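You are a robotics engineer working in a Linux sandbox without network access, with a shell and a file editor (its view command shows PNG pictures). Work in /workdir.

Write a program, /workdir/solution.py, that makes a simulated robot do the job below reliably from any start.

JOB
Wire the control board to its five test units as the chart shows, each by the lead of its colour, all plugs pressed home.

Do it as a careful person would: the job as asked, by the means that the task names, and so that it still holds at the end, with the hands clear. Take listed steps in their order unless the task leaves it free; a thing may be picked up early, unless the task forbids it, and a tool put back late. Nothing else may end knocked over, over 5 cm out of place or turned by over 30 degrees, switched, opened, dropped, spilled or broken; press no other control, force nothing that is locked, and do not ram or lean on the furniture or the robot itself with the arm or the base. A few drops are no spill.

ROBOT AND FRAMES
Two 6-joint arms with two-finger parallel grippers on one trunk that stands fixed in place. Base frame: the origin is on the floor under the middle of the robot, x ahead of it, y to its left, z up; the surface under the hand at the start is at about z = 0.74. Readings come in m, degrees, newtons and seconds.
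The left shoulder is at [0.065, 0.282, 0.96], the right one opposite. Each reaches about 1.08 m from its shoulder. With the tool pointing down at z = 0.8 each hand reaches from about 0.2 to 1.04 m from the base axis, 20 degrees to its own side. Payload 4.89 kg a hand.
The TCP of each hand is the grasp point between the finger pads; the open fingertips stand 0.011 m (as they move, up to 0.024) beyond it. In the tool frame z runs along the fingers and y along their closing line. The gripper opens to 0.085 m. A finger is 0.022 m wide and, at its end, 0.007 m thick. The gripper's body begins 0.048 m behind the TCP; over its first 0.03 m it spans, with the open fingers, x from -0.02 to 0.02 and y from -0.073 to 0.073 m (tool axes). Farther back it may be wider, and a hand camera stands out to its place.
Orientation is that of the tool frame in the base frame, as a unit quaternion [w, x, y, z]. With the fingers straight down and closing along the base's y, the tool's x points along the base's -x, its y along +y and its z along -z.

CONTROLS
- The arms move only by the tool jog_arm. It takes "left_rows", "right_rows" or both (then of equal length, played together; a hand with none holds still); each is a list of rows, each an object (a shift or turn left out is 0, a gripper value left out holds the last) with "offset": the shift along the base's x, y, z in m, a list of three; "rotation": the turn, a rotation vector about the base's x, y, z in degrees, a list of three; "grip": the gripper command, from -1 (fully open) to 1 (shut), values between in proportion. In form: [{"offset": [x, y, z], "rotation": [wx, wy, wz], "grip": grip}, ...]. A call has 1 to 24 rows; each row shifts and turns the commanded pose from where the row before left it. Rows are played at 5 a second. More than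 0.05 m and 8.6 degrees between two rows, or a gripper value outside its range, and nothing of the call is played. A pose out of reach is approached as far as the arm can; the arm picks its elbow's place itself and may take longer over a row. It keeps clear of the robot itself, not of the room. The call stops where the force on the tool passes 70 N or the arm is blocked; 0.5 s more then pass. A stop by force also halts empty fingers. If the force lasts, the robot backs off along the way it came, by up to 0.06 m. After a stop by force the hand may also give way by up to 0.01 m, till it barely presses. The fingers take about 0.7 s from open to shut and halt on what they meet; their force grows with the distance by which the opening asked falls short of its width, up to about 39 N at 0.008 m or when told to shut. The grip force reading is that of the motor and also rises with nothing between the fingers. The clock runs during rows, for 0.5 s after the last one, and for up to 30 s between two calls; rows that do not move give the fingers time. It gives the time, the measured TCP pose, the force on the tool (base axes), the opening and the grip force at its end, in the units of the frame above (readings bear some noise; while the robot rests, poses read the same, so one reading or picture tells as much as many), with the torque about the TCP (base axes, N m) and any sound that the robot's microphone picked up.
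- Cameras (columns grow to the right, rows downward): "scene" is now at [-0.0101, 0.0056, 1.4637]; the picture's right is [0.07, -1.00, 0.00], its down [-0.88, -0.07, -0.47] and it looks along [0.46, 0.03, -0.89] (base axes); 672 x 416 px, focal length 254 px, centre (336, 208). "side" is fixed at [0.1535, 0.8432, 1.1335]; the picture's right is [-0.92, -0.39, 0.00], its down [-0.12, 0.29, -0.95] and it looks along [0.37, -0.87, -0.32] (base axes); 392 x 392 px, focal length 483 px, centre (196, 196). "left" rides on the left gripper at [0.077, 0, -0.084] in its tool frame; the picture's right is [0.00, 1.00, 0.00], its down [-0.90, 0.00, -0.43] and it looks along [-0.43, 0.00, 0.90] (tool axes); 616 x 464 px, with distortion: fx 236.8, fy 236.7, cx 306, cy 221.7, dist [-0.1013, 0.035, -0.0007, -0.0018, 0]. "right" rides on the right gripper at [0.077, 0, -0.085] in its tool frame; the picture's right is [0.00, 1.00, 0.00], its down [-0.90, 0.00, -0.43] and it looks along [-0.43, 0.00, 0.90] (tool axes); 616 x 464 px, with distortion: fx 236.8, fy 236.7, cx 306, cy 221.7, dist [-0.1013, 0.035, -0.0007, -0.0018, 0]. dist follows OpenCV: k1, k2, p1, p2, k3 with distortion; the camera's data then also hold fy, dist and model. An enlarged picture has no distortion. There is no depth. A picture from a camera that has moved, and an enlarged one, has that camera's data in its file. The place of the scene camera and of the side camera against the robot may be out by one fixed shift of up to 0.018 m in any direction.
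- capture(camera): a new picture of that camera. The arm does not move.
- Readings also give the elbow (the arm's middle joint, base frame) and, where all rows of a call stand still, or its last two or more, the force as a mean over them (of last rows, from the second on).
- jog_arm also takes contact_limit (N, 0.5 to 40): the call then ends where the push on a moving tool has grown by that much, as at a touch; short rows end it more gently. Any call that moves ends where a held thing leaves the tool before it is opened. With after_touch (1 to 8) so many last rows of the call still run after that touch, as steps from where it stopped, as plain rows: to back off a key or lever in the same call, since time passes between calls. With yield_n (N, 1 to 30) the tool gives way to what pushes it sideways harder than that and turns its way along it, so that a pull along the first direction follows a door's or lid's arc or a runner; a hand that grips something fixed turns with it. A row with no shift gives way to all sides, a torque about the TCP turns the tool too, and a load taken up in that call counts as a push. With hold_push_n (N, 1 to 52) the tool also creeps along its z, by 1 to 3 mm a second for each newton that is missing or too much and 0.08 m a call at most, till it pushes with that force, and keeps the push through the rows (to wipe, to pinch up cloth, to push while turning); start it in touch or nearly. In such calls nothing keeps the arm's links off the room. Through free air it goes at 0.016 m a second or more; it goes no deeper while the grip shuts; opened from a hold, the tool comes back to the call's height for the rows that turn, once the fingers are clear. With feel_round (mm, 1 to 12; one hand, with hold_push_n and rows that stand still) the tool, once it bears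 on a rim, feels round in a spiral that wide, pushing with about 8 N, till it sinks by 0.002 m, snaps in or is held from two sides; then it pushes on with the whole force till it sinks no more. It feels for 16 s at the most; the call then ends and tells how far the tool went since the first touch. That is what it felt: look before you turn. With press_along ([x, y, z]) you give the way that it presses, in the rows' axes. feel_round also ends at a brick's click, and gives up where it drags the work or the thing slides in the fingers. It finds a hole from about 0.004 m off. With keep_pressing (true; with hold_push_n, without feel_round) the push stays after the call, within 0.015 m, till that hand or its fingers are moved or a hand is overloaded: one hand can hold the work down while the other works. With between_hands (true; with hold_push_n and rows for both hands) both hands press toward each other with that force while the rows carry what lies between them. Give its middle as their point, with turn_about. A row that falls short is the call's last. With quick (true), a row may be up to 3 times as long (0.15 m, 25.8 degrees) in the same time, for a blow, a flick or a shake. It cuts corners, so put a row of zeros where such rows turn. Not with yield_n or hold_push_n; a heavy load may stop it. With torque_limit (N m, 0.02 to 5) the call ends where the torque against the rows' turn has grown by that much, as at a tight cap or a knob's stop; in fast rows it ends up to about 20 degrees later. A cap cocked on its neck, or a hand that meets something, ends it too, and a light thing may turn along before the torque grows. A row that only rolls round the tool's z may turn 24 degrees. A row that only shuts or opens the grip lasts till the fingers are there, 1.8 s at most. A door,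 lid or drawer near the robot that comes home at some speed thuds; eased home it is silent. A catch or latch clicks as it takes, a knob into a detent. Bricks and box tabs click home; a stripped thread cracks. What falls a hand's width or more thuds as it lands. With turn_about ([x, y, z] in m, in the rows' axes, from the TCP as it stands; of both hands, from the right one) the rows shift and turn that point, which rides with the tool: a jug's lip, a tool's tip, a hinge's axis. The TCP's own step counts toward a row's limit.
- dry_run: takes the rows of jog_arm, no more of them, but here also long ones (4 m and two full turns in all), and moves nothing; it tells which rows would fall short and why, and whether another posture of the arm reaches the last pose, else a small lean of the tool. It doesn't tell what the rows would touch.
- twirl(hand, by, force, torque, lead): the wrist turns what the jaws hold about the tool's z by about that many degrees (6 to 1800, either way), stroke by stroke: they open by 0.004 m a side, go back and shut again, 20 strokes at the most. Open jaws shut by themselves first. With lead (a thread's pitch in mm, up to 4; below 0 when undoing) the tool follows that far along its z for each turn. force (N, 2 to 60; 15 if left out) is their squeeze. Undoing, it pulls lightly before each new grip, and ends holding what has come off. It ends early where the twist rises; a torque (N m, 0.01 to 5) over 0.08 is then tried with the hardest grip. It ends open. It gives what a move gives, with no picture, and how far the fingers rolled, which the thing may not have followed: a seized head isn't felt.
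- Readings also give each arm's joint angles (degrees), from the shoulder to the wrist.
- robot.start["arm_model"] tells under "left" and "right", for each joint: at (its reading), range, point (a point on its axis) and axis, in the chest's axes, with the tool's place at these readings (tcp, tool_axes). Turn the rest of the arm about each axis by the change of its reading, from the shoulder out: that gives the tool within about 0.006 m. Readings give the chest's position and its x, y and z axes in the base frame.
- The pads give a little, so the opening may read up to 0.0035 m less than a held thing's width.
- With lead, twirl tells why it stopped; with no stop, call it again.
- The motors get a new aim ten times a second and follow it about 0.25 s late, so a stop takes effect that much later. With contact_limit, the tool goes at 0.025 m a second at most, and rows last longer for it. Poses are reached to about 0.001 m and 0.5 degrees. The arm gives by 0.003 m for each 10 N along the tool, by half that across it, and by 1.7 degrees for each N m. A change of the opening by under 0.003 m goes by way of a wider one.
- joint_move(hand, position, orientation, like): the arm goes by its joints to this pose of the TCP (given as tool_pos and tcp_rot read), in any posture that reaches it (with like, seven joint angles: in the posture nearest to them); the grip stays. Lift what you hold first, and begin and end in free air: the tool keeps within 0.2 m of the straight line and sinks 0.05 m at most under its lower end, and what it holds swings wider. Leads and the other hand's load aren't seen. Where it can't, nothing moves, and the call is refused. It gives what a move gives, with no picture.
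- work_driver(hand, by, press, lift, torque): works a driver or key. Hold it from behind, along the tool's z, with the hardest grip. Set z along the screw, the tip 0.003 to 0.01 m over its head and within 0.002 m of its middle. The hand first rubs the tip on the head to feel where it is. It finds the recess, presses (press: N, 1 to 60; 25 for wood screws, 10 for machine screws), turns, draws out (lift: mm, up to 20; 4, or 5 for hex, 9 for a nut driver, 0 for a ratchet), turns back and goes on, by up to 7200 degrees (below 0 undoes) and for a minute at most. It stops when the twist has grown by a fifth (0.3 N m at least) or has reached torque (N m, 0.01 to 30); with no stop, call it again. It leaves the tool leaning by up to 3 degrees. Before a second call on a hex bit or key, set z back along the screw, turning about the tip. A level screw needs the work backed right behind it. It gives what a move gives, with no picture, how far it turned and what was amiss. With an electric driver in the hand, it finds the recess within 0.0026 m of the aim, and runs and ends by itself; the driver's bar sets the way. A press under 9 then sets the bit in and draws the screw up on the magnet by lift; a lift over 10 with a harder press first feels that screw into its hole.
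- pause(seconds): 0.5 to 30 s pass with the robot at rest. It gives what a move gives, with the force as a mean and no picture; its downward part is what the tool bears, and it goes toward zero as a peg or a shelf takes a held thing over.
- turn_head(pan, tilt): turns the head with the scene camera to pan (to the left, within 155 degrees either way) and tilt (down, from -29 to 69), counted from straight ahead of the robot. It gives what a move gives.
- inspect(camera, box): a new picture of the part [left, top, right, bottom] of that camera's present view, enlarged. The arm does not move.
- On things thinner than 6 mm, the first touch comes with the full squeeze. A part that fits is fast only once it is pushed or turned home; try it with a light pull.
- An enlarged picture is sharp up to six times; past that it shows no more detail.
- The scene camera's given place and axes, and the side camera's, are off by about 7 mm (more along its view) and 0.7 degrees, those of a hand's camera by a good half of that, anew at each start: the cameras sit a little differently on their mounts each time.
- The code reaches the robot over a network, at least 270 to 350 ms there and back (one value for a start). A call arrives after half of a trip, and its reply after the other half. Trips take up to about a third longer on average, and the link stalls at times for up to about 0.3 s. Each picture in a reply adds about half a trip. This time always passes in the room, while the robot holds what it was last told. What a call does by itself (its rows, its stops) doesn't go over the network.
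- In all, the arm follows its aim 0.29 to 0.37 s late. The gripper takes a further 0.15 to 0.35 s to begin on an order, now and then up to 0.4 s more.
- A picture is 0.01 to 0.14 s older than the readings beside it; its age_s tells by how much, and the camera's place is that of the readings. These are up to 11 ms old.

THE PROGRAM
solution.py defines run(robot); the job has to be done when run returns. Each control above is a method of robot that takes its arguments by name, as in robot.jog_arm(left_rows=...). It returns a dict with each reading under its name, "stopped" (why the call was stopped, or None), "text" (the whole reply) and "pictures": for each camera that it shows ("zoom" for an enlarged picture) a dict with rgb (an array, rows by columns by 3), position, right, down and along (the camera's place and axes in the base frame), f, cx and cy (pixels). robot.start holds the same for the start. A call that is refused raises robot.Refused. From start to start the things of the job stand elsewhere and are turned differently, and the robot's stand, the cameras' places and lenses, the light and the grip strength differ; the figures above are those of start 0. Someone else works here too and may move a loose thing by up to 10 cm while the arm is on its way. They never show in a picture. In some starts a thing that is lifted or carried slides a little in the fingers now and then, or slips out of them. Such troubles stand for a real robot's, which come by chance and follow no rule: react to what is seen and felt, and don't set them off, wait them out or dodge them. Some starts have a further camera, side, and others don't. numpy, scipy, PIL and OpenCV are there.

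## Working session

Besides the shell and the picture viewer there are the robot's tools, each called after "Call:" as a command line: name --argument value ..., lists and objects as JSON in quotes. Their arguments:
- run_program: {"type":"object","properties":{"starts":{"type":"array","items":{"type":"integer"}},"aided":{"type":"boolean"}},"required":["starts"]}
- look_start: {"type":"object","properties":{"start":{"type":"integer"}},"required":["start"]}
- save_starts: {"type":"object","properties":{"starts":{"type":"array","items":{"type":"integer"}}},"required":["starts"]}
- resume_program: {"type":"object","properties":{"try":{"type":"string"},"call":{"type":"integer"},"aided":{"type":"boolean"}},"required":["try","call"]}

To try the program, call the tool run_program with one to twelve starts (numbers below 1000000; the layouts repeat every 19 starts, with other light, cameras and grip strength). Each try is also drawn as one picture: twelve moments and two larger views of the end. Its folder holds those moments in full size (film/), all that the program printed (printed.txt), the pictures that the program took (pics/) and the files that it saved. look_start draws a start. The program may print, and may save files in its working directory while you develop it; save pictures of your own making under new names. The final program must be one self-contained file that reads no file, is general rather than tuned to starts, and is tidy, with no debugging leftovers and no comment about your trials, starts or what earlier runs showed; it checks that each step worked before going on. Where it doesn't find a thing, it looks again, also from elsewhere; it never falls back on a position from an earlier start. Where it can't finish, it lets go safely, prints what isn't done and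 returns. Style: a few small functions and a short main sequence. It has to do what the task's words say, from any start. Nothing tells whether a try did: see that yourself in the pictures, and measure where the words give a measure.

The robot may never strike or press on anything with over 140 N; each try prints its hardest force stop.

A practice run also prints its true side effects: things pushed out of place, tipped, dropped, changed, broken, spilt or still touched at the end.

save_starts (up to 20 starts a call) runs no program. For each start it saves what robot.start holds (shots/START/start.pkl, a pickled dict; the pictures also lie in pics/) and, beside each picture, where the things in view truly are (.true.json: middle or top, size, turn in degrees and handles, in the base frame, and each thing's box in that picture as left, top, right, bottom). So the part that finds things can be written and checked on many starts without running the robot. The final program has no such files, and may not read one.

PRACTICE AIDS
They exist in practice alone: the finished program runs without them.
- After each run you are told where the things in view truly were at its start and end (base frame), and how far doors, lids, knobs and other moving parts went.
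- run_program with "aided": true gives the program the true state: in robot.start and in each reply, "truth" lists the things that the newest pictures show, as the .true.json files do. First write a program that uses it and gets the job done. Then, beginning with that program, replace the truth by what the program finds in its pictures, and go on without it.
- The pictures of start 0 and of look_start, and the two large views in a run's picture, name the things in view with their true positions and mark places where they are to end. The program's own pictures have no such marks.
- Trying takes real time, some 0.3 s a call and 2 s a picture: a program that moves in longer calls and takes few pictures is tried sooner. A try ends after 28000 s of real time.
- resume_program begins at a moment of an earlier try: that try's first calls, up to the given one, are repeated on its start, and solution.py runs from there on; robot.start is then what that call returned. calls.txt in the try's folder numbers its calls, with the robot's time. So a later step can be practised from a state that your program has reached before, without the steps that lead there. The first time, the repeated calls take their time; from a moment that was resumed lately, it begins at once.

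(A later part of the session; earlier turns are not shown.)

```bash
cd /workdir && cat src/c_hand.py src/d_plan.py
```

```text
# ---------------------------------------------------------------- the hands

def tool_angles(axes):
    """Yaw, lean and roll of a tool frame."""
    return Rotation.from_matrix(axes @ tool_axes(0, 0).T).as_euler("ZYX", degrees=True) * [1, -1, 1]


class Hand:
    """One hand: its moves, its readings and its camera. The other hand waits overhead while it works."""

    def __init__(self, robot, name):
        self.robot, self.name = robot, name
        self.side = 1 if name == "left" else -1
        self.other, self.parked = None, False
        self.reading, self.sounds = robot.start, ""
        self.camera_error, self.white = np.zeros(9), 1.0
        self.lens = robot.start["pictures"][name]
        axes = np.array([self.lens[k] for k in ("right", "down", "along")]).T
        self.mount = (self.lens["position"] - self.place) @ self.axes, self.axes.T @ axes

    @property
    def place(self):
        return np.array(self.reading[self.name + "_tool_pos"])

    @property
    def axes(self):
        return Rotation.from_quat(np.roll(self.reading[self.name + "_tcp_rot"], -1)).as_matrix()

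    @property
    def gap(self):
        return self.reading[self.name + "_finger_gap"]

    @property
    def load(self):
        return np.linalg.norm(self.reading[self.name + "_force"])

    def rows(self, poses, step=0.04, twist=8.0):
        """Rows that lead from the present pose through the given (place, axes) poses."""
        rows, place, axes = [], self.place, self.axes
        for goal, goal_axes in poses:
            first, last = tool_angles(axes), tool_angles(goal_axes)
            yaw, lean, roll = np.abs(last - first)
            count = int(max(np.linalg.norm(goal - place) / step, np.hypot(yaw + roll, lean) / twist)) + 1
            for angles in np.linspace(first, last, count + 1)[1:]:
                change = Rotation.from_matrix(tool_axes(*angles) @ axes.T).as_rotvec(degrees=True)
                rows.append({"offset": ((goal - place) / count).tolist(), "rotation": change.tolist()})
                axes = tool_axes(*angles)
            place = goal
        return rows

    def play(self, rows, **options):
        if not self.parked:
            self.other.park()
        for first in range(0, len(rows), 24):
            try:
                self.reading = self.robot.jog_arm(**{self.name + "_rows": rows[first:first + 24]}, **options)
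            except self.robot.Refused as refusal:
                raise Trouble(f"a move was refused ({refusal})") from refusal
            self.sounds += "".join(line for line in self.reading["text"].splitlines() if "heard" in line)
            if self.reading["stopped"]:
                return False
        return True

    def park(self):
        if not self.parked:
            self.parked = True
            self.rise(TABLE_Z + 0.21)
            self.play(self.rows([(PARKING * [1, self.side, 1], tool_axes(0, 0))]))

    def move(self, *poses, **options):
        """Go through the poses; tells whether nothing stopped the hand."""
        self.parked = False
        return self.play(self.rows(poses) + [{}], **options)

    def go(self, *poses):
        if not self.move(*poses) or np.linalg.norm(self.place - poses[-1][0]) > 0.01:
            raise Trouble("the hand did not get through")

    def creep(self, place, axes):
        """Feel the way to a pose and take out what the joints' play leaves of an error."""
        for _ in range(3):
            if not self.move((place, axes), contact_limit=7) or np.linalg.norm(self.place - place) < 0.0009:
                break
        return np.linalg.norm(self.place - place)

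    def rise(self, height):
        """Go straight up; where the arm is folded too tightly for that, turn the tool upright on the way."""
        for axes in (self.axes, tool_axes(tool_angles(self.axes)[0], 0)):
            if self.place[2] < height - 0.02:
                self.play(self.rows([(np.r_[self.place[:2], height], axes)]) + [{}])

    def open_to(self, gap):
        self.play([{"grip": 1 - 2 * gap / WIDEST}, {}])

    def shut(self):
        self.play([{"grip": 1}, {}])

    def reaches(self, *poses):
        """Whether the arm can pass the poses, with a little to spare toward the trunk."""
        self.other.park()
        rows = self.rows([*poses, (poses[-1][0] - 0.008 * X, poses[-1][1])], 0.25, 40)
        try:
            return "would fall short" not in self.robot.dry_run(**{self.name + "_rows": rows})["text"]
        except self.robot.Refused:
            return False

    def look(self, centre, radius):
        """A picture from the hand's camera, enlarged around a point."""
        height, width = self.lens["rgb"].shape[:2]
        local = ((centre - self.place) @ self.axes - self.mount[0]) @ self.mount[1]
        lens = np.array([[self.lens["f"], 0, self.lens["cx"]], [0, self.lens["f"], self.lens["cy"]], Z])
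        middle = cv2.projectPoints(local[None], np.zeros(3), np.zeros(3), lens,
                                   np.array(self.lens.get("dist", np.zeros(5)), float))[0].ravel()
        half = np.array([4 / 3, 1]) * np.clip(self.lens["f"] * radius / max(local[2], 0.05), 39, height / 2.1)
        middle = np.clip(middle, half, [width, height] - half)
        box = np.r_[middle - half, middle + half].round().astype(int).tolist()
        picture = self.robot.inspect(camera=self.name, box=box)["pictures"]["zoom"]
        return View(picture, self.white).correct(self.camera_error)


def look_at_chart(robot):
    """Read the chart with the head's camera, from several angles if need be."""
    for pan, tilt, reach in ((0, 50, 0.4), (0, 42, 0.3), (-8, 46, 0.3), (8, 46, 0.3), (0, 40, 0.55)):
        robot.turn_head(pan=pan, tilt=tilt)
        scene = View(robot.capture(camera="scene")["pictures"]["scene"])
        corners = [[x, y + 0.012 * pan, z] for x, z in ((0.55, TABLE_Z), (0.85, 1.03)) for y in (-reach, reach)]
        pixels = np.clip(scene.pixel(np.array(corners)), 0, scene.rgb.shape[1::-1])
        box = np.r_[pixels.min(0), pixels.max(0)].astype(int).tolist()
        try:
            return read_chart(View(robot.inspect(camera="scene", box=box)["pictures"]["zoom"]).rgb)
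        except Trouble:
            continue
    raise Trouble("the chart could not be read")


def find_row(hand):
    """Rough places of the ten sockets."""
    height, marks = TABLE_Z + SOCKET_HEIGHT, []
    for x, y in ((0.47, 0.17), (0.47, 0.0), (0.47, -0.17), (0.42, -0.28), (0.51, -0.1), (0.51, 0.08), (0.42, 0.28)):
        hand.move((np.array([x, hand.side * y, 0.93]), tool_axes(0, 0)))
        for mark in socket_marks(hand.look(np.array([x - 0.01, hand.side * y, height]), 0.13), height):
            if all(np.linalg.norm(mark - other) > 0.016 for other in marks):
                marks.append(mark)
        if len(in_one_row(marks)) == 10:
            return in_one_row(marks)
    raise Trouble("the ten sockets were not found")


def measure_row(hand, row):
    """Measure the sockets and calibrate the hand's camera on them; gives them and the views taken."""
    stations = [(row[8:], 0, 0), (row[6:9], 0, 35), (row[3:8], -70, -10), (row[3:8], 0, 0), (row[3:8], 70, -10),
                (row[3:8], 0, -40), (row[:3], 0, 0), (row[1:4], 0, 35)]
    views, mounts, gaps = [], [], []
    for group, yaw, lean in stations:
        middle = group.mean(0)
        ahead = (0.012 + 0.001 * abs(lean)) * (-1 if lean > 0 else 1)
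        hand.move((middle + 0.1 * Z + ahead * turn(Z, yaw) @ X, tool_axes(yaw, lean)))
        views.append(hand.look(middle - 0.01 * X, 0.085))
        mounts.append(np.c_[views[-1].given[1], np.eye(3)])
        gaps.append(views[-1].given[0] - hand.place)
    offset = -np.linalg.lstsq(np.vstack(mounts), np.hstack(gaps), rcond=None)[0][3:]
    sockets, hand.camera_error = adjust(views, row, offset)
    hand.white *= np.median(views[6].sample(plan_grid(sockets[1] - 0.011 * X, 0.003, 0.015, 0.001)), axis=(0, 1))
    return sockets, views


def survey(left, right):
    """Read the chart, let both hands measure the sockets and tell which lead goes where."""
    for hands in ((right, left), (left, right)):
        try:
            left.park()
            right.park()
            chart = look_at_chart(left.robot)
            first, first_views = measure_row(hands[0], find_row(hands[0]))
            second, second_views = measure_row(hands[1], first)
            return assign_sockets(chart, (first + second) / 2, first_views + second_views)
        except Trouble as trouble:
            print(f"survey: {trouble}")
    raise Trouble("it is not known which lead goes where")


# ---------------------------------------------------------------- planning grips

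def hand_points(gap):
    """Points of the hand and its camera in the tool's frame, and the room that each needs."""
    points = [(x, 0, -0.084, 0.01) for x in (0.05, 0.064, 0.077)]
    for behind in np.r_[0:0.05:0.005, 0.05:0.32:0.013]:
        half, reach, room = (np.interp(behind, SECTIONS[:, 0], column) for column in SECTIONS.T[1:])
        inner = gap / 2 if behind < 0.06 else 0
        points += [(x, side * y, FINGER_END - behind, room) for x in np.linspace(-half, half, 4)
                   for y in np.linspace(inner, gap / 2 + reach, 3) for side in (-1, 1)]
    return np.array(points)[:, :3], np.array(points)[:, 3]


def wrist_bottom(hand, place, axes):
    """Height of the underside of the joint between forearm and wrist; it sinks as the tool points outward."""
    wrist = place - 0.242 * axes[:, 2]
    outward = axes[:, 2] @ unit((wrist - SHOULDER * [1, hand.side, 1]) * [1, 1, 0])
    return wrist[2] - 0.1 * max(outward, 0) / np.hypot(outward, axes[2, 2]) - 0.092


class Bench:
    """The sockets, keyed by (colour, end), which of them hold a plug, and the room left to the hand."""

    def __init__(self, wiring):
        self.sockets = {(colour, end): socket for colour, pair in wiring.items()
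                        for end, socket in zip(("port", "unit"), pair)}
        self.filled = set()
        self.row, self.middle, self.top = np.mean(list(self.sockets.values()), 0)
        self.table = self.top - SOCKET_HEIGHT
        self.boxes = []
        for (colour, end), socket in self.sockets.items():
            fittings = [BOARD] if end == "port" else [MACHINE] if SIZES[colour] is LARGE else [READOUT, PROBE]
            self.boxes += [socket + shape for shape in (HOUSING, *fittings)]

    def seated(self, colour):
        return [(colour, end) for end in ("port", "unit") if (colour, end) in self.filled]

    def empty(self, colour):
        """A lead's empty sockets; the port first, for a unit can also be reached from the side."""
        return [(colour, end) for end in ("port", "unit") if (colour, end) not in self.filled]

    def side(self, colour):
        """1 if a lead's unit stands to the left of its port, else -1."""
        return np.sign(self.sockets[colour, "unit"][1] - self.sockets[colour, "port"][1])

    def home(self, key, flip=1):
        """A plug's pose when it is pressed home; it fits either way round."""
        return Plug(key[0], self.sockets[key] + 0.0113 * Z, np.array([-Z, flip * Y, flip * X]).T)

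    def on_row(self, point):
        return any(((HOUSING[0] <= point - socket) & (point - socket <= HOUSING[1]))[:2].all()
                   for socket in self.sockets.values())

    def room(self, hand, place, axes, gap):
        """The hand's least spare room at a pose; below zero it comes too near to something."""
        low, high = np.swapaxes(self.boxes + [self.sockets[key] + SEATED[key[1]] for key in self.filled], 0, 1)
        points, needed = hand_points(gap)
        points = place + points @ axes.T
        height = points[:, 2] - self.table
        to_chart = np.maximum(self.row + 0.09 + 0.5 * height - points[:, 0], height - 0.27)
        near = points[height < 0.12, None]
        to_boxes = np.full(len(points), 1.0)
        to_boxes[height < 0.12] = np.maximum(low - near, near - high).max(2).min(1)
        spare = np.min([height, to_chart, to_boxes], 0) - needed
        return min(spare.min(), wrist_bottom(hand, place, axes) - self.table)


class Grip:
    """A way to take a plug: from which face, how far off square, how steeply from behind and how deep."""

    def __init__(self, face, skew, slant, depth):
        self.face, self.skew, self.slant, self.depth = face, skew, slant, depth

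    def pose(self, plug, skew=None):
        """The tool's pose: the fingers end short of the body's front, and the camera sees the blade."""
        side = plug.axes @ turn(X, self.face + (self.skew if skew is None else skew))
        cos, sin = np.cos(np.radians(self.slant)), np.sin(np.radians(self.slant))
        place = [0.008 - FINGER_END * cos - 0.011 * sin, 0, FINGER_END * sin + 0.011 * cos - self.depth]
        return plug.centre + side @ place, side @ tool_axes(180, self.slant - 90)

    def held(self, plug):
        """The plug in the tool's frame once the pads have squared it."""
        return plug.seen_from(*self.pose(plug, 0))

    def opening(self, plug):
        return plug.width(self.pose(plug)[1][:, 1]) + 0.011

    def awkwardness(self, plug):
        tipped = self.pose(plug)[1][2, 1]
        return (self.skew / 14) ** 2 + ((self.slant - 36) / 10) ** 2 + (0.007 - self.depth) / 0.003 + 2 * tipped ** 2


def tool_pose(held, goal):
    """The tool's pose that puts a held plug at the goal."""
    axes = goal.axes @ held.axes.T
    return goal.centre - axes @ held.centre, axes


def way_in(bench, place, axes):
    """Poses on the way to a socket: where the plug is looked at over the bare bench, then ever nearer."""
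    back = -unit(axes[:, 2] * [1, 1, 0])
    across = np.clip(place[1] + 0.025 * back[1], bench.middle - 0.21, bench.middle + 0.21)
    return [(np.array([bench.row - 0.13, across, bench.table + 0.145]), tool_axes(tool_angles(axes)[0], -15)),
            (place + 0.02 * back + 0.06 * Z, axes), (place + 0.02 * back + 0.028 * Z, axes)]


def way_down(bench, place, axes):
    return [(np.r_[place[:2], bench.table + 0.2], axes), (place + 0.04 * Z, axes)]


def seating(hand, bench, held, tightest=-0.001):
    """An empty socket and a tool pose that seats the held plug, from the front or the side away from its cord."""
    for key in bench.empty(held.colour):
        poses = [tool_pose(held, bench.home(key, flip)) for flip in (1, -1)]
        for place, axes in sorted(poses, key=lambda pose: hand.side * pose[1][1, 2]):
            wraps = any(axes[1, 2] * np.sign(bench.sockets[other][1] - place[1]) < -0.2
                        for other in bench.seated(held.colour))
            if axes[0, 2] > -0.2 and axes[2, 2] < -0.5 and not wraps \
                    and bench.room(hand, place, axes, held.width(Y) + 0.007) > tightest \
                    and hand.reaches(*way_in(bench, place, axes), (place, axes)):
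                return key, place, axes
    return None


def possible_grips(hand, bench, plug, slants, depths, spread):
    """Grips with room for the hand, the handiest first; spread varies the choice after a failure."""
    grips = []
    for face, skew, slant in product((0, 90, 180, 270), range(-32, 33, 8), slants):
        axes = Grip(face, skew, slant, 0).pose(plug)[1]
        if axes[2, 2] < -0.45 and abs(axes[2, 1]) < 0.75:
            choices = (Grip(face, skew, slant, depth) for depth in depths)
            roomy = (grip for grip in choices if bench.room(hand, *grip.pose(plug), grip.opening(plug)) > 0)
            grips.append(next(roomy, None))
    return sorted(filter(None, grips), key=lambda grip: grip.awkwardness(plug) + spread * RANDOM.random())


def can_take(hand, bench, plug, grip):
    place, axes = grip.pose(plug)
    return hand.reaches(*way_down(bench, place, axes), (place, axes))


def grip_to_seat(hand, bench, plug, spread):
    """A grip with which the plug can be taken and seated; None if there is none."""
    grips = possible_grips(hand, bench, plug, (25, 31, 37, 43, 49), (0.007, 0.0052, 0.004, 0.003, 0.002), spread)
    seatable = {}
    for grip in grips[:20]:
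        kind = grip.face, grip.slant
        if kind not in seatable:
            swivelled = Grip(grip.face, grip.skew, grip.slant + 4, grip.depth)
            seatable[kind] = all(seating(hand, bench, way.held(plug)) for way in (swivelled, grip))
        if seatable[kind] and can_take(hand, bench, plug, grip):
            return grip
    return None


def grip_to_move(hand, bench, plug, spread):
    """Any grip with which the plug can be laid elsewhere; None if there is none."""
    grips = possible_grips(hand, bench, plug, (43, 55, 70, 90), (0.0052, 0.003, 0.001, -0.001), spread)
    return next((grip for grip in grips[:20] if can_take(hand, bench, plug, grip)), None)
```

```bash
cd /workdir && cat src/e_work.py src/dev.py
```

```text
# ---------------------------------------------------------------- finding loose plugs

def overview(hand, bench, station=(0, 0)):
    """Pictures of the bench to the right and to the left of a station, each with the point it is aimed at."""
    hand.rise(bench.table + 0.22)
    x, y = np.array([bench.row - 0.04, bench.middle]) + station
    hand.move((np.array([x, y, bench.table + 0.28]), tool_axes(0, -15)))
    aims = [np.array([x - 0.1, y + side, bench.table + 0.01]) for side in (-0.19, 0.19)]
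    return [(hand.look(aim, 0.2), aim) for aim in aims]


def plug_spots(bench, colour, views):
    """Where loose plugs of a colour may lie and whether they lie free; those on the open bench first."""
    spots = []
    for view, aim in views:
        seated = [unit(bench.home(key).centre - view.place) for key in bench.seated(colour)]
        for lump in lumps(view, colour, aim, 0.3):
            raised = view.point(view.pixel(lump), bench.top + 0.01)
            spot = raised if bench.on_row(raised) else lump
            if spot[0] > bench.row - BENCH_DEPTH and abs(spot[1]) < 0.55 \
                    and all(np.linalg.norm(np.cross(spot - view.place, ray)) > 0.014 for ray in seated) \
                    and all(np.linalg.norm(spot - other) > 0.012 for other, _ in spots):
                spots.append((spot, lies_free(view, colour, lump)))

    def remoteness(spot, free):
        return abs(bench.row - 0.16 - spot[0]) + max(abs(spot[1] - bench.middle) - 0.36, 0) + 0.06 * (not free)

    return sorted(spots, key=lambda entry: remoteness(*entry))


def lead_order(hand, bench):
    """The order of work: a lead with another one across its plugs comes after the rest."""
    views = overview(hand, bench)
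    return sorted(ORDER, key=lambda colour: not any(free for _, free in plug_spots(bench, colour, views)[:1]))


def measure_plug(hand, bench, colour, spot):
    """The pose of the plug at about this spot, from two views; None if there is no plug."""
    for _ in range(2):
        stations = [np.r_[spot[:2] + shift, bench.table + 0.22] for shift in ([0.04, -0.07], [0.12, 0.07])]
        views = []
        for station in sorted(stations, key=lambda station: np.linalg.norm(station - hand.place)):
            hand.move((station, tool_axes(0, -10)))
            views.append(hand.look(spot, 0.05))
        sightings = [lumps(view, colour, spot, 0.07) for view in views]
        meetings = [meeting_point(views, pair) for pair in product(*sightings)]
        centres = [point for point, miss in meetings if miss < 0.004 and -0.004 < point[2] - bench.table < 0.12]
        spot = min(centres or [spot], key=lambda point: np.linalg.norm(point - spot))
        if all(view.sees(plan_grid(spot, 0.022, 0.022, 0.022)).all() for view in views):
            break
    plug = fit_plug(colour, views, spot)
    if plug.quality < 0.5 or any(np.linalg.norm(plug.centre - bench.home(key).centre) < 0.008 for key in bench.filled):
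        return None
    flat = plug.squared(Z)
    flat.centre[2] = bench.table + flat.width(Z) / 2
    level = np.all(np.abs(plug.axes - flat.axes)[2] < [0.13, 0.26, 0.26])
    return flat if level and abs(plug.centre[2] - flat.centre[2]) < 0.0035 else plug


def loose_plugs(hand, bench, colour, other_first):
    """The lead's loose plugs, one by one; looks from further places till all of them are found."""
    found, tried = [], []
    for station in ((0, 0), (-0.08, -0.2), (-0.08, 0.2), (0.14, 0)):
        spots = [spot for spot, _ in plug_spots(bench, colour, overview(hand, bench, station))[:4]]
        if other_first and not bench.seated(colour):
            spots[:2] = spots[:2][::-1]
        for spot in spots:
            if any(np.linalg.norm(spot - other) < 0.008 for other in tried):
                continue
            tried.append(spot)
            plug = measure_plug(hand, bench, colour, spot)
            if plug and all(np.linalg.norm(plug.centre - other.centre) > 0.008 for other in found):
                found.append(plug)
                yield plug
                if len(found) == len(bench.empty(colour)):
                    return


# ---------------------------------------------------------------- handling plugs

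def pick_up(hand, bench, plug, grip):
    """Take a plug and lift it; gives its expected pose in the tool's frame."""
    hand.open_to(grip.opening(plug))
    hand.go(*way_down(bench, *grip.pose(plug)))
    plug = fit_again(hand.look(plug.centre, 0.03), plug)
    place, axes = grip.pose(plug)
    if plug.quality < 0.2 or bench.room(hand, place, axes, grip.opening(plug)) < -0.008:
        raise Trouble("the plug has moved")
    hand.creep(place + 0.012 * Z, axes)
    if hand.creep(place, axes) > grip.depth + 0.003:
        raise Trouble("something is in the fingers' way")
    held = grip.held(plug)
    held.centre += (place - hand.place) @ axes * [1, 0, 1]
    hand.shut()
    hand.rise(bench.table + 0.12)
    if hand.gap < 0.003:
        hand.open_to(0.03)
        raise Trouble("the fingers missed the plug")
    return held


def draw_clear(hand, bench, colour, again):
    """Lift the whole lead off its neighbours and lay its other plug on the open bench, on the side of its unit."""
    side, foot = bench.side(colour), np.array([bench.row, bench.sockets[colour, "port"][1], bench.table])
    over = foot + [-0.18, side * (0.12 + again * RANDOM.uniform(-0.04, 0.02)), 0]
    axes, top = tool_axes(side * (100 - again * RANDOM.uniform(0, 50)), -15), over + (0.5 if again else 0.41) * Z
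    if not hand.move((np.array([top[0], hand.place[1], top[2]]), axes), (top, axes), contact_limit=6):
        raise Trouble("the lead is caught on something")
    hand.move((over + 0.36 * Z, axes), (foot + [-0.13, 0, 0.145], axes))


def measure_held(hand, expected):
    """The pose that the plug really has between the pads."""
    if abs(hand.gap - 0.0145) > 0.0028:
        raise Trouble("the plug is not square between the pads")
    outside = expected.carried(hand.place, hand.axes)
    view, closing = hand.look(outside.centre, 0.032), hand.axes[:, 1]
    rolled = Plug(outside.colour, outside.centre, outside.axes @ turn(X, 90))
    fits = [fit_held_plug(view, guess, closing) for guess in (outside, rolled)]
    plug = max(fits, key=lambda fit: fit.quality - 100 * abs(fit.width(closing) - hand.gap) + 0.08 * (fit is fits[0]))
    if plug.quality < 0:
        raise Trouble("the plug is not seen between the pads")
    held = plug.seen_from(hand.place, hand.axes)
    held.centre[1] = 0
    return held


def press_firmly(hand):
    """Press the held plug to the bottom of its socket and ease off again."""
    for push in (26, 2):
        hand.play([{}] * 5, hold_push_n=push, press_along=[0, 0, -1])


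def press_home(hand, held):
    """Feel for the socket, too gently to snap in over a cord; after the snap set the plug upright and press."""
    start, upright, hand.sounds = hand.place, hand.axes, ""
    hand.play([{}] * 5, hold_push_n=16, feel_round=6, press_along=[0, 0, -1])
    if "snap" in hand.sounds or start[2] - hand.place[2] > 0.0095:
        hand.move((hand.place + (hand.axes - upright) @ held.tip, upright))
        if "snap" not in hand.sounds:  # nearly home: take it higher up, for a cord may lie under the fingers
            hand.open_to(hand.gap + 0.004)
            hand.move((hand.place + 0.003 * Z, upright))
            hand.shut()
            hand.play([{}] * 5, hold_push_n=16, press_along=[0, 0, -1])
    if "snap" in hand.sounds:
        press_firmly(hand)
    return "snap" in hand.sounds


def sweep_mouth(hand, place, axes):
    """Push cords off a socket's mouth with the plug's tip."""
    ahead = unit(axes[:, 2] * [1, 1, 0])
    hand.move((place - 0.018 * ahead + 0.006 * Z, axes), contact_limit=3)
    low = np.r_[place[:2], np.clip(hand.place[2] + 0.001, place[2] + 0.009, place[2] + 0.012)]
    hand.move((low - 0.018 * ahead, axes), (low + 0.004 * ahead, axes), contact_limit=9)


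def let_go(hand):
    """Open a little and back out along the fingers, clear of the cords."""
    hand.open_to(hand.gap + 0.009)
    hand.move((hand.place - 0.16 * hand.axes[:, 2], hand.axes))


def plug_in(hand, bench, held):
    """Seat the held plug. It is measured before each try; later tries aim off along the camera's line of sight."""
    target = seating(hand, bench, held, -0.002)
    for off in (0, 0.003, -0.003):
        if target:
            hand.go(way_in(bench, *target[1:])[0])
            held = measure_held(hand, held)
            target = seating(hand, bench, held) or seating(hand, bench, held, -0.005)
        if not target:
            raise Trouble("the plug cannot be seated as it is held")
        key, place, axes = target
        place = place - off * unit(axes[:, 2] * [1, 1, 0])
        hand.go(*way_in(bench, place, axes)[1:])
        if off:
            sweep_mouth(hand, place, axes)
        hand.creep(place + 0.012 * Z, axes)
        if press_home(hand, held):
            bench.filled.add(key)
            return let_go(hand)
        hand.go((hand.place + 0.02 * Z, axes), way_in(bench, place, axes)[1])
    raise Trouble("the plug did not go in")


def lay_down(hand, bench, held):
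    """Put the held plug on the open bench, pointing away from the lead's other plug."""
    port, seated = (held.colour, "port"), bench.seated(held.colour)
    side = bench.side(held.colour) * (1 if port in seated else -1)
    anchor = bench.sockets[seated[0]][1] if seated else bench.sockets[port][1] - 0.07 * side
    spot = np.array([bench.row - 0.18, anchor + 0.09 * side, bench.table + 0.075])
    spot[:2] += RANDOM.uniform(-0.015, 0.015, 2)
    axes = tool_axes(-30 * side, np.clip(-np.degrees(np.arcsin(held.axes[2, 0])), -50, 0))
    hand.rise(bench.table + 0.145)
    hand.move((spot + 0.07 * Z, axes), (spot, axes))
    hand.move((spot - 0.047 * Z, axes), contact_limit=5)
    hand.open_to(0.04)


def hand_across(hands, bench, key):
    """The hand with more room in front of a socket: that of the other side."""
    return min(hands, key=lambda hand: hand.side * (bench.sockets[key][1] - 0.1))


def take_seated(hand, bench, key):
    """Close the fingers on a seated plug; gives its pose in the tool's frame, or None if the socket is empty."""
    plug = bench.home(key)
    hand.open_to(plug.width(Y) + 0.009)
    for slant, lift in ((35, 0.005), (48, 0.001), (24, 0.005)):
        place, axes = Grip(180, 0, slant, 0.008).pose(plug)
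        place = place + lift * Z
        hand.rise(bench.table + 0.2)
        hand.go((np.array([bench.row - 0.13, place[1], bench.table + 0.2]), axes), (place - 0.05 * X + 0.02 * Z, axes))
        if hand.creep(place, axes) < 0.004 and hand.load < 4.5:
            hand.shut()
            return plug.seen_from(place, axes) if hand.gap > 0.009 else None
        hand.move((hand.place - 0.16 * axes[:, 2], axes))
    raise Trouble("the seated plug is out of reach")


def unplug(hand, bench, key):
    """Pull a seated plug out again, to start its lead afresh."""
    held = take_seated(hand, bench, key)
    bench.filled.discard(key)
    if held is None:
        let_go(hand)
        raise Trouble("the plug had come out")
    hand.move((hand.place + 0.025 * Z, hand.axes), (hand.place - 0.09 * X + 0.09 * Z, hand.axes))
    return held


def take_plug(hands, bench, colour, failures):
    """Take a plug of this lead, at best so that it can be seated at once; gives the hand and what it holds."""
    spread, awkward, seated = 1.5 * min(failures, 2), [], bench.seated(colour)
    if seated and bench.side(colour) < 0:
        hands = hands[::-1]
    if not seated or failures % 4 < 3:
        for plug in loose_plugs(hands[0], bench, colour, other_first=failures % 2):
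            for hand in hands:
                grip = grip_to_seat(hand, bench, plug, spread)
                if grip:
                    return hand, pick_up(hand, bench, plug, grip)
            awkward.append(plug)
    if (colour, "unit") not in seated:
        for plug, hand in product(awkward, hands):
            grip = grip_to_move(hand, bench, plug, spread)
            if grip:
                return hand, pick_up(hand, bench, plug, grip)
    if not seated:
        raise Trouble("no plug was found that can be taken")
    hand = hand_across(hands, bench, seated[0])
    return hand, unplug(hand, bench, seated[0])


def connect_lead(hands, bench, colour):
    """Seat the lead's loose plugs; one that will not go in is laid down and taken anew."""
    failures = 0
    while bench.empty(colour) and failures < 9:
        hand, seated = None, bench.seated(colour)
        try:
            hand, held = take_plug(hands, bench, colour, failures)
            if not bench.seated(colour):
                failures += len(seated)
                draw_clear(hand, bench, colour, again=failures > 0)
            plug_in(hand, bench, held)
        except Trouble as trouble:
            failures += 1
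            print(f"{colour} lead: {trouble}")
            if hand and hand.gap > 0.003:
                lay_down(hand, bench, held)


# ---------------------------------------------------------------- checking the result

def standing_out(hand, bench, key):
    """How far a seated plug stands out, or None if it is hidden; a cord before it can mislead a single view."""
    home, heights = bench.home(key), []
    for yaw in (0, 25, -25):
        place, axes = home.centre + turn(Z, yaw) @ [-0.13, 0, 0.065], tool_axes(yaw, 5)
        hand.rise(bench.table + 0.2)
        hand.move((place + 0.09 * Z, axes), (place, axes))
        plug = fit_seated_plug(hand.look(home.centre, 0.03), home)
        if plug.quality > 0.05:
            heights.append(plug.tip[2] - home.tip[2])
            if heights[-1] < PROUD:
                break
    return min(heights, default=None)


def doubtful_plugs(hands, bench, pressed):
    """The sockets whose plugs stand out, or are hidden and have not been pressed a second time."""
    doubtful = []
    for hand in hands:
        hand.open_to(0.04)
        keys = [key for key in bench.filled if hand.side * (bench.sockets[key][1] - bench.middle) > 0]
        for key in sorted(keys, key=lambda key: bench.sockets[key][1]):
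            height = standing_out(hand, bench, key)
            if key not in pressed if height is None else height > PROUD:
                doubtful.append(key)
    return doubtful


def press_again(hands, bench, key):
    """Feel for a plug in its socket and press it home; tells whether that was done."""
    hand = hand_across(hands, bench, key)
    try:
        if take_seated(hand, bench, key):
            press_firmly(hand)
        else:
            bench.filled.discard(key)
        let_go(hand)
        return key in bench.filled
    except Trouble as trouble:
        print(f"{key[0]} lead: {trouble}")
        return False


def wire_up(hands, bench):
    """Connect the leads and mend what a look at the plugs shows; gives the sockets that are still not right."""
    order, doubtful, pressed = lead_order(hands[0], bench), [], set()
    for _ in range(4):
        for key in doubtful:
            if press_again(hands, bench, key):
                pressed.add(key)
        for colour in order:
            connect_lead(hands, bench, colour)
        doubtful = doubtful_plugs(hands, bench, pressed)
        if not doubtful and len(bench.filled) == len(bench.sockets):
            break
    return [key for key in bench.sockets if key in doubtful or key not in bench.filled]


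def run(robot):
    hands = left, right = Hand(robot, "left"), Hand(robot, "right")
    left.other, right.other = right, left
    try:
        amiss = [" ".join(key) for key in wire_up(hands, Bench(survey(left, right)))]
        print("Not pressed home: " + ", ".join(amiss) if amiss else "All five leads are plugged in.")
    except Trouble as trouble:
        print(f"The wiring is not finished: {trouble}.")
    for hand in hands:
        with suppress(Trouble):
            hand.open_to(0.04)
            hand.park()
# ---- development only
import pickle, sys, builtins
np.set_printoptions(precision=4, suppress=True, linewidth=200)
LOG = []
import time
CAP, WALL, T0 = 900, 3300, time.time()
class Cap(BaseException): pass
TAG = ['']
DETAIL = open('detail.txt', 'w', buffering=1)
def note(*a):
    builtins.print(*a, file=DETAIL)
class Spy:
    def __init__(s, robot):
        s.robot = robot; s.start = robot.start; s.Refused = robot.Refused; s.last = robot.start; s.truth = None; s.n = 0; s.hands = {}
    def __getattr__(s, name):
        f = getattr(s.robot, name)
        def call(**k):
            if s.n > CAP or time.time() - T0 > WALL: raise Cap(f'CAP {s.n} {time.time() - T0:.0f}s')
            r = f(**k); s.n += 1
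            H = 'right' if 'right_rows' in k or k.get('camera') == 'right' else 'left'
            if 'left_tool_pos' in r:
                s.last = r
                known = ('time_s', 'left_', 'right_', 'chest', 'head pan', 'left joints', 'right joints')
                extra = [l for l in r['text'].split('\n') if l and not l.startswith(known)]
                note(f"  #{s.n} t={r['time_s']} {H[0].upper()}", len(k.get(H + '_rows', [])), {a: b for a, b in k.items() if 'rows' not in a} or '', r[H + '_tool_pos'],
                     tool_angles(Rotation.from_quat(np.roll(r[H + '_tcp_rot'], -1)).as_matrix()).round(0), 'F', r[H + '_force'], 'gap', r[H + '_finger_gap'], r['stopped'] or '', *extra)
            if name == 'dry_run' and 'would fall short' in r['text']:
                note(f"  #{s.n} dry", r['text'][:200])
            if name == 'inspect':
                p = dict(r['pictures']['zoom']); p['rgb'] = cv2.imencode('.png', p['rgb'])[1]
                s.truth = r.get('truth'); h = s.hands[H]
                LOG.append(dict(tag=TAG[0], cam=k['camera'], pic=p, n=s.n, truth=s.truth, err=h.camera_error, white=h.white,
                                r={a.replace(H, 'left'): b for a, b in s.last.items() if a.startswith(H + '_') or a == 'time_s'}))
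                with open('log.pkl', 'ab') as o: pickle.dump(LOG[-1], o)
                note(f"  #{s.n} pic {len(LOG) - 1} {TAG[0]}")
            return r
        return call

import builtins, time, traceback
EVENTS = []
def print(*a, file=None):
    if file is None: EVENTS.append(' '.join(map(str, a))); file = DETAIL; a = ('>>>',) + a
    builtins.print(*a, file=file)
SPY = []
def _angs(p):
    y, pi, r = Rotation.from_matrix(p.axes).as_euler('ZYX', degrees=True); return np.array([y, pi, (r + 90) % 180 - 90]).round(0)
def _err(p):
    T = [t for t in (SPY[0].truth or []) if t['name'] == p.colour + ' plug']
    if not T: return ''
    t = min(T, key=lambda t: np.linalg.norm(t['centre'] - p.centre))
    tilt = np.degrees(np.arccos(abs(p.axes[2, 0])))
    return f"ERR {((p.centre - t['centre']) * 1e3).round(1)} dtilt {tilt - t['tilt']:.0f}"
def _show(v):
    if isinstance(v, Plug): return f"{v.colour}{v.centre.round(4)}{_angs(v)} q{v.quality:.2f}"
    if isinstance(v, Grip): return f"Grip({v.face},{v.skew},{v.slant},{v.depth})"
    if isinstance(v, (tuple, list)): return '(' + ', '.join(_show(x) for x in v) + ')'
    if isinstance(v, np.ndarray): return str(v.round(4).tolist() if v.ndim > 1 else v.round(4)) if v.shape != (3, 3) else 'axes' + str(tool_angles(v).round(0))
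    if isinstance(v, Hand): return v.name
    if isinstance(v, (Bench, View)): return ''
    if isinstance(v, float): return '%.4f' % v
    return str(v)
def _wrap(name, tag=True):
    f = globals()[name]
    def g(*a, **k):
        old = TAG[0]
        col = [x if isinstance(x, str) else x.colour for x in a if isinstance(x, (str, Plug))]
        if tag: TAG[0] = name + ' ' + ''.join(col[:1]); note(name, *[_show(x) for x in a], k or '')
        t0 = time.process_time()
        try: r = f(*a, **k)
        finally: TAG[0] = old
        note('=', name, _show(r), _err(r) if isinstance(r, Plug) and r.centre[2] > 0.5 else '', f'cpu {time.process_time() - t0:.1f}')
        with open('res.pkl', 'ab') as o:
            pickle.dump((name, len(LOG), [vars(x) if isinstance(x, (Plug, Grip)) else x for x in (*a, r) if not isinstance(x, (Hand, Bench, View, list, tuple))]), o)
        return r
    globals()[name] = g
for _n in 'press_firmly doubtful_plugs standing_out lead_order overview plug_spots measure_plug grip_to_seat grip_to_move pick_up draw_clear measure_held sweep_mouth press_home let_go lay_down take_seated unplug press_again'.split(): _wrap(_n)
for _n in 'fit_plug fit_again fit_held_plug fit_seated_plug adjust'.split(): _wrap(_n, False)
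_run, _init, _binit = run, Hand.__init__, Bench.__init__
def _hinit(s, robot, name):
    _init(s, robot, name); SPY[0].hands[name] = s
def _bi(s, wiring):
    _binit(s, wiring); pickle.dump((wiring, SPY[0].hands['left'].white), open('wiring.pkl', 'wb'))
Hand.__init__ = _hinit; Bench.__init__ = _bi
def run(robot):
    SPY.append(Spy(robot))
    try: _run(SPY[0])
    except Cap as e: EVENTS.append(str(e))
    except Exception: EVENTS.append(traceback.format_exc()[-600:])
    builtins.print(f"t={SPY[0].last['time_s']} calls={SPY[0].n} wall={time.time() - T0:.0f}", '; '.join(e.replace(' lead: the', ':')[-300:] for e in dict.fromkeys(EVENTS))[:600])
```

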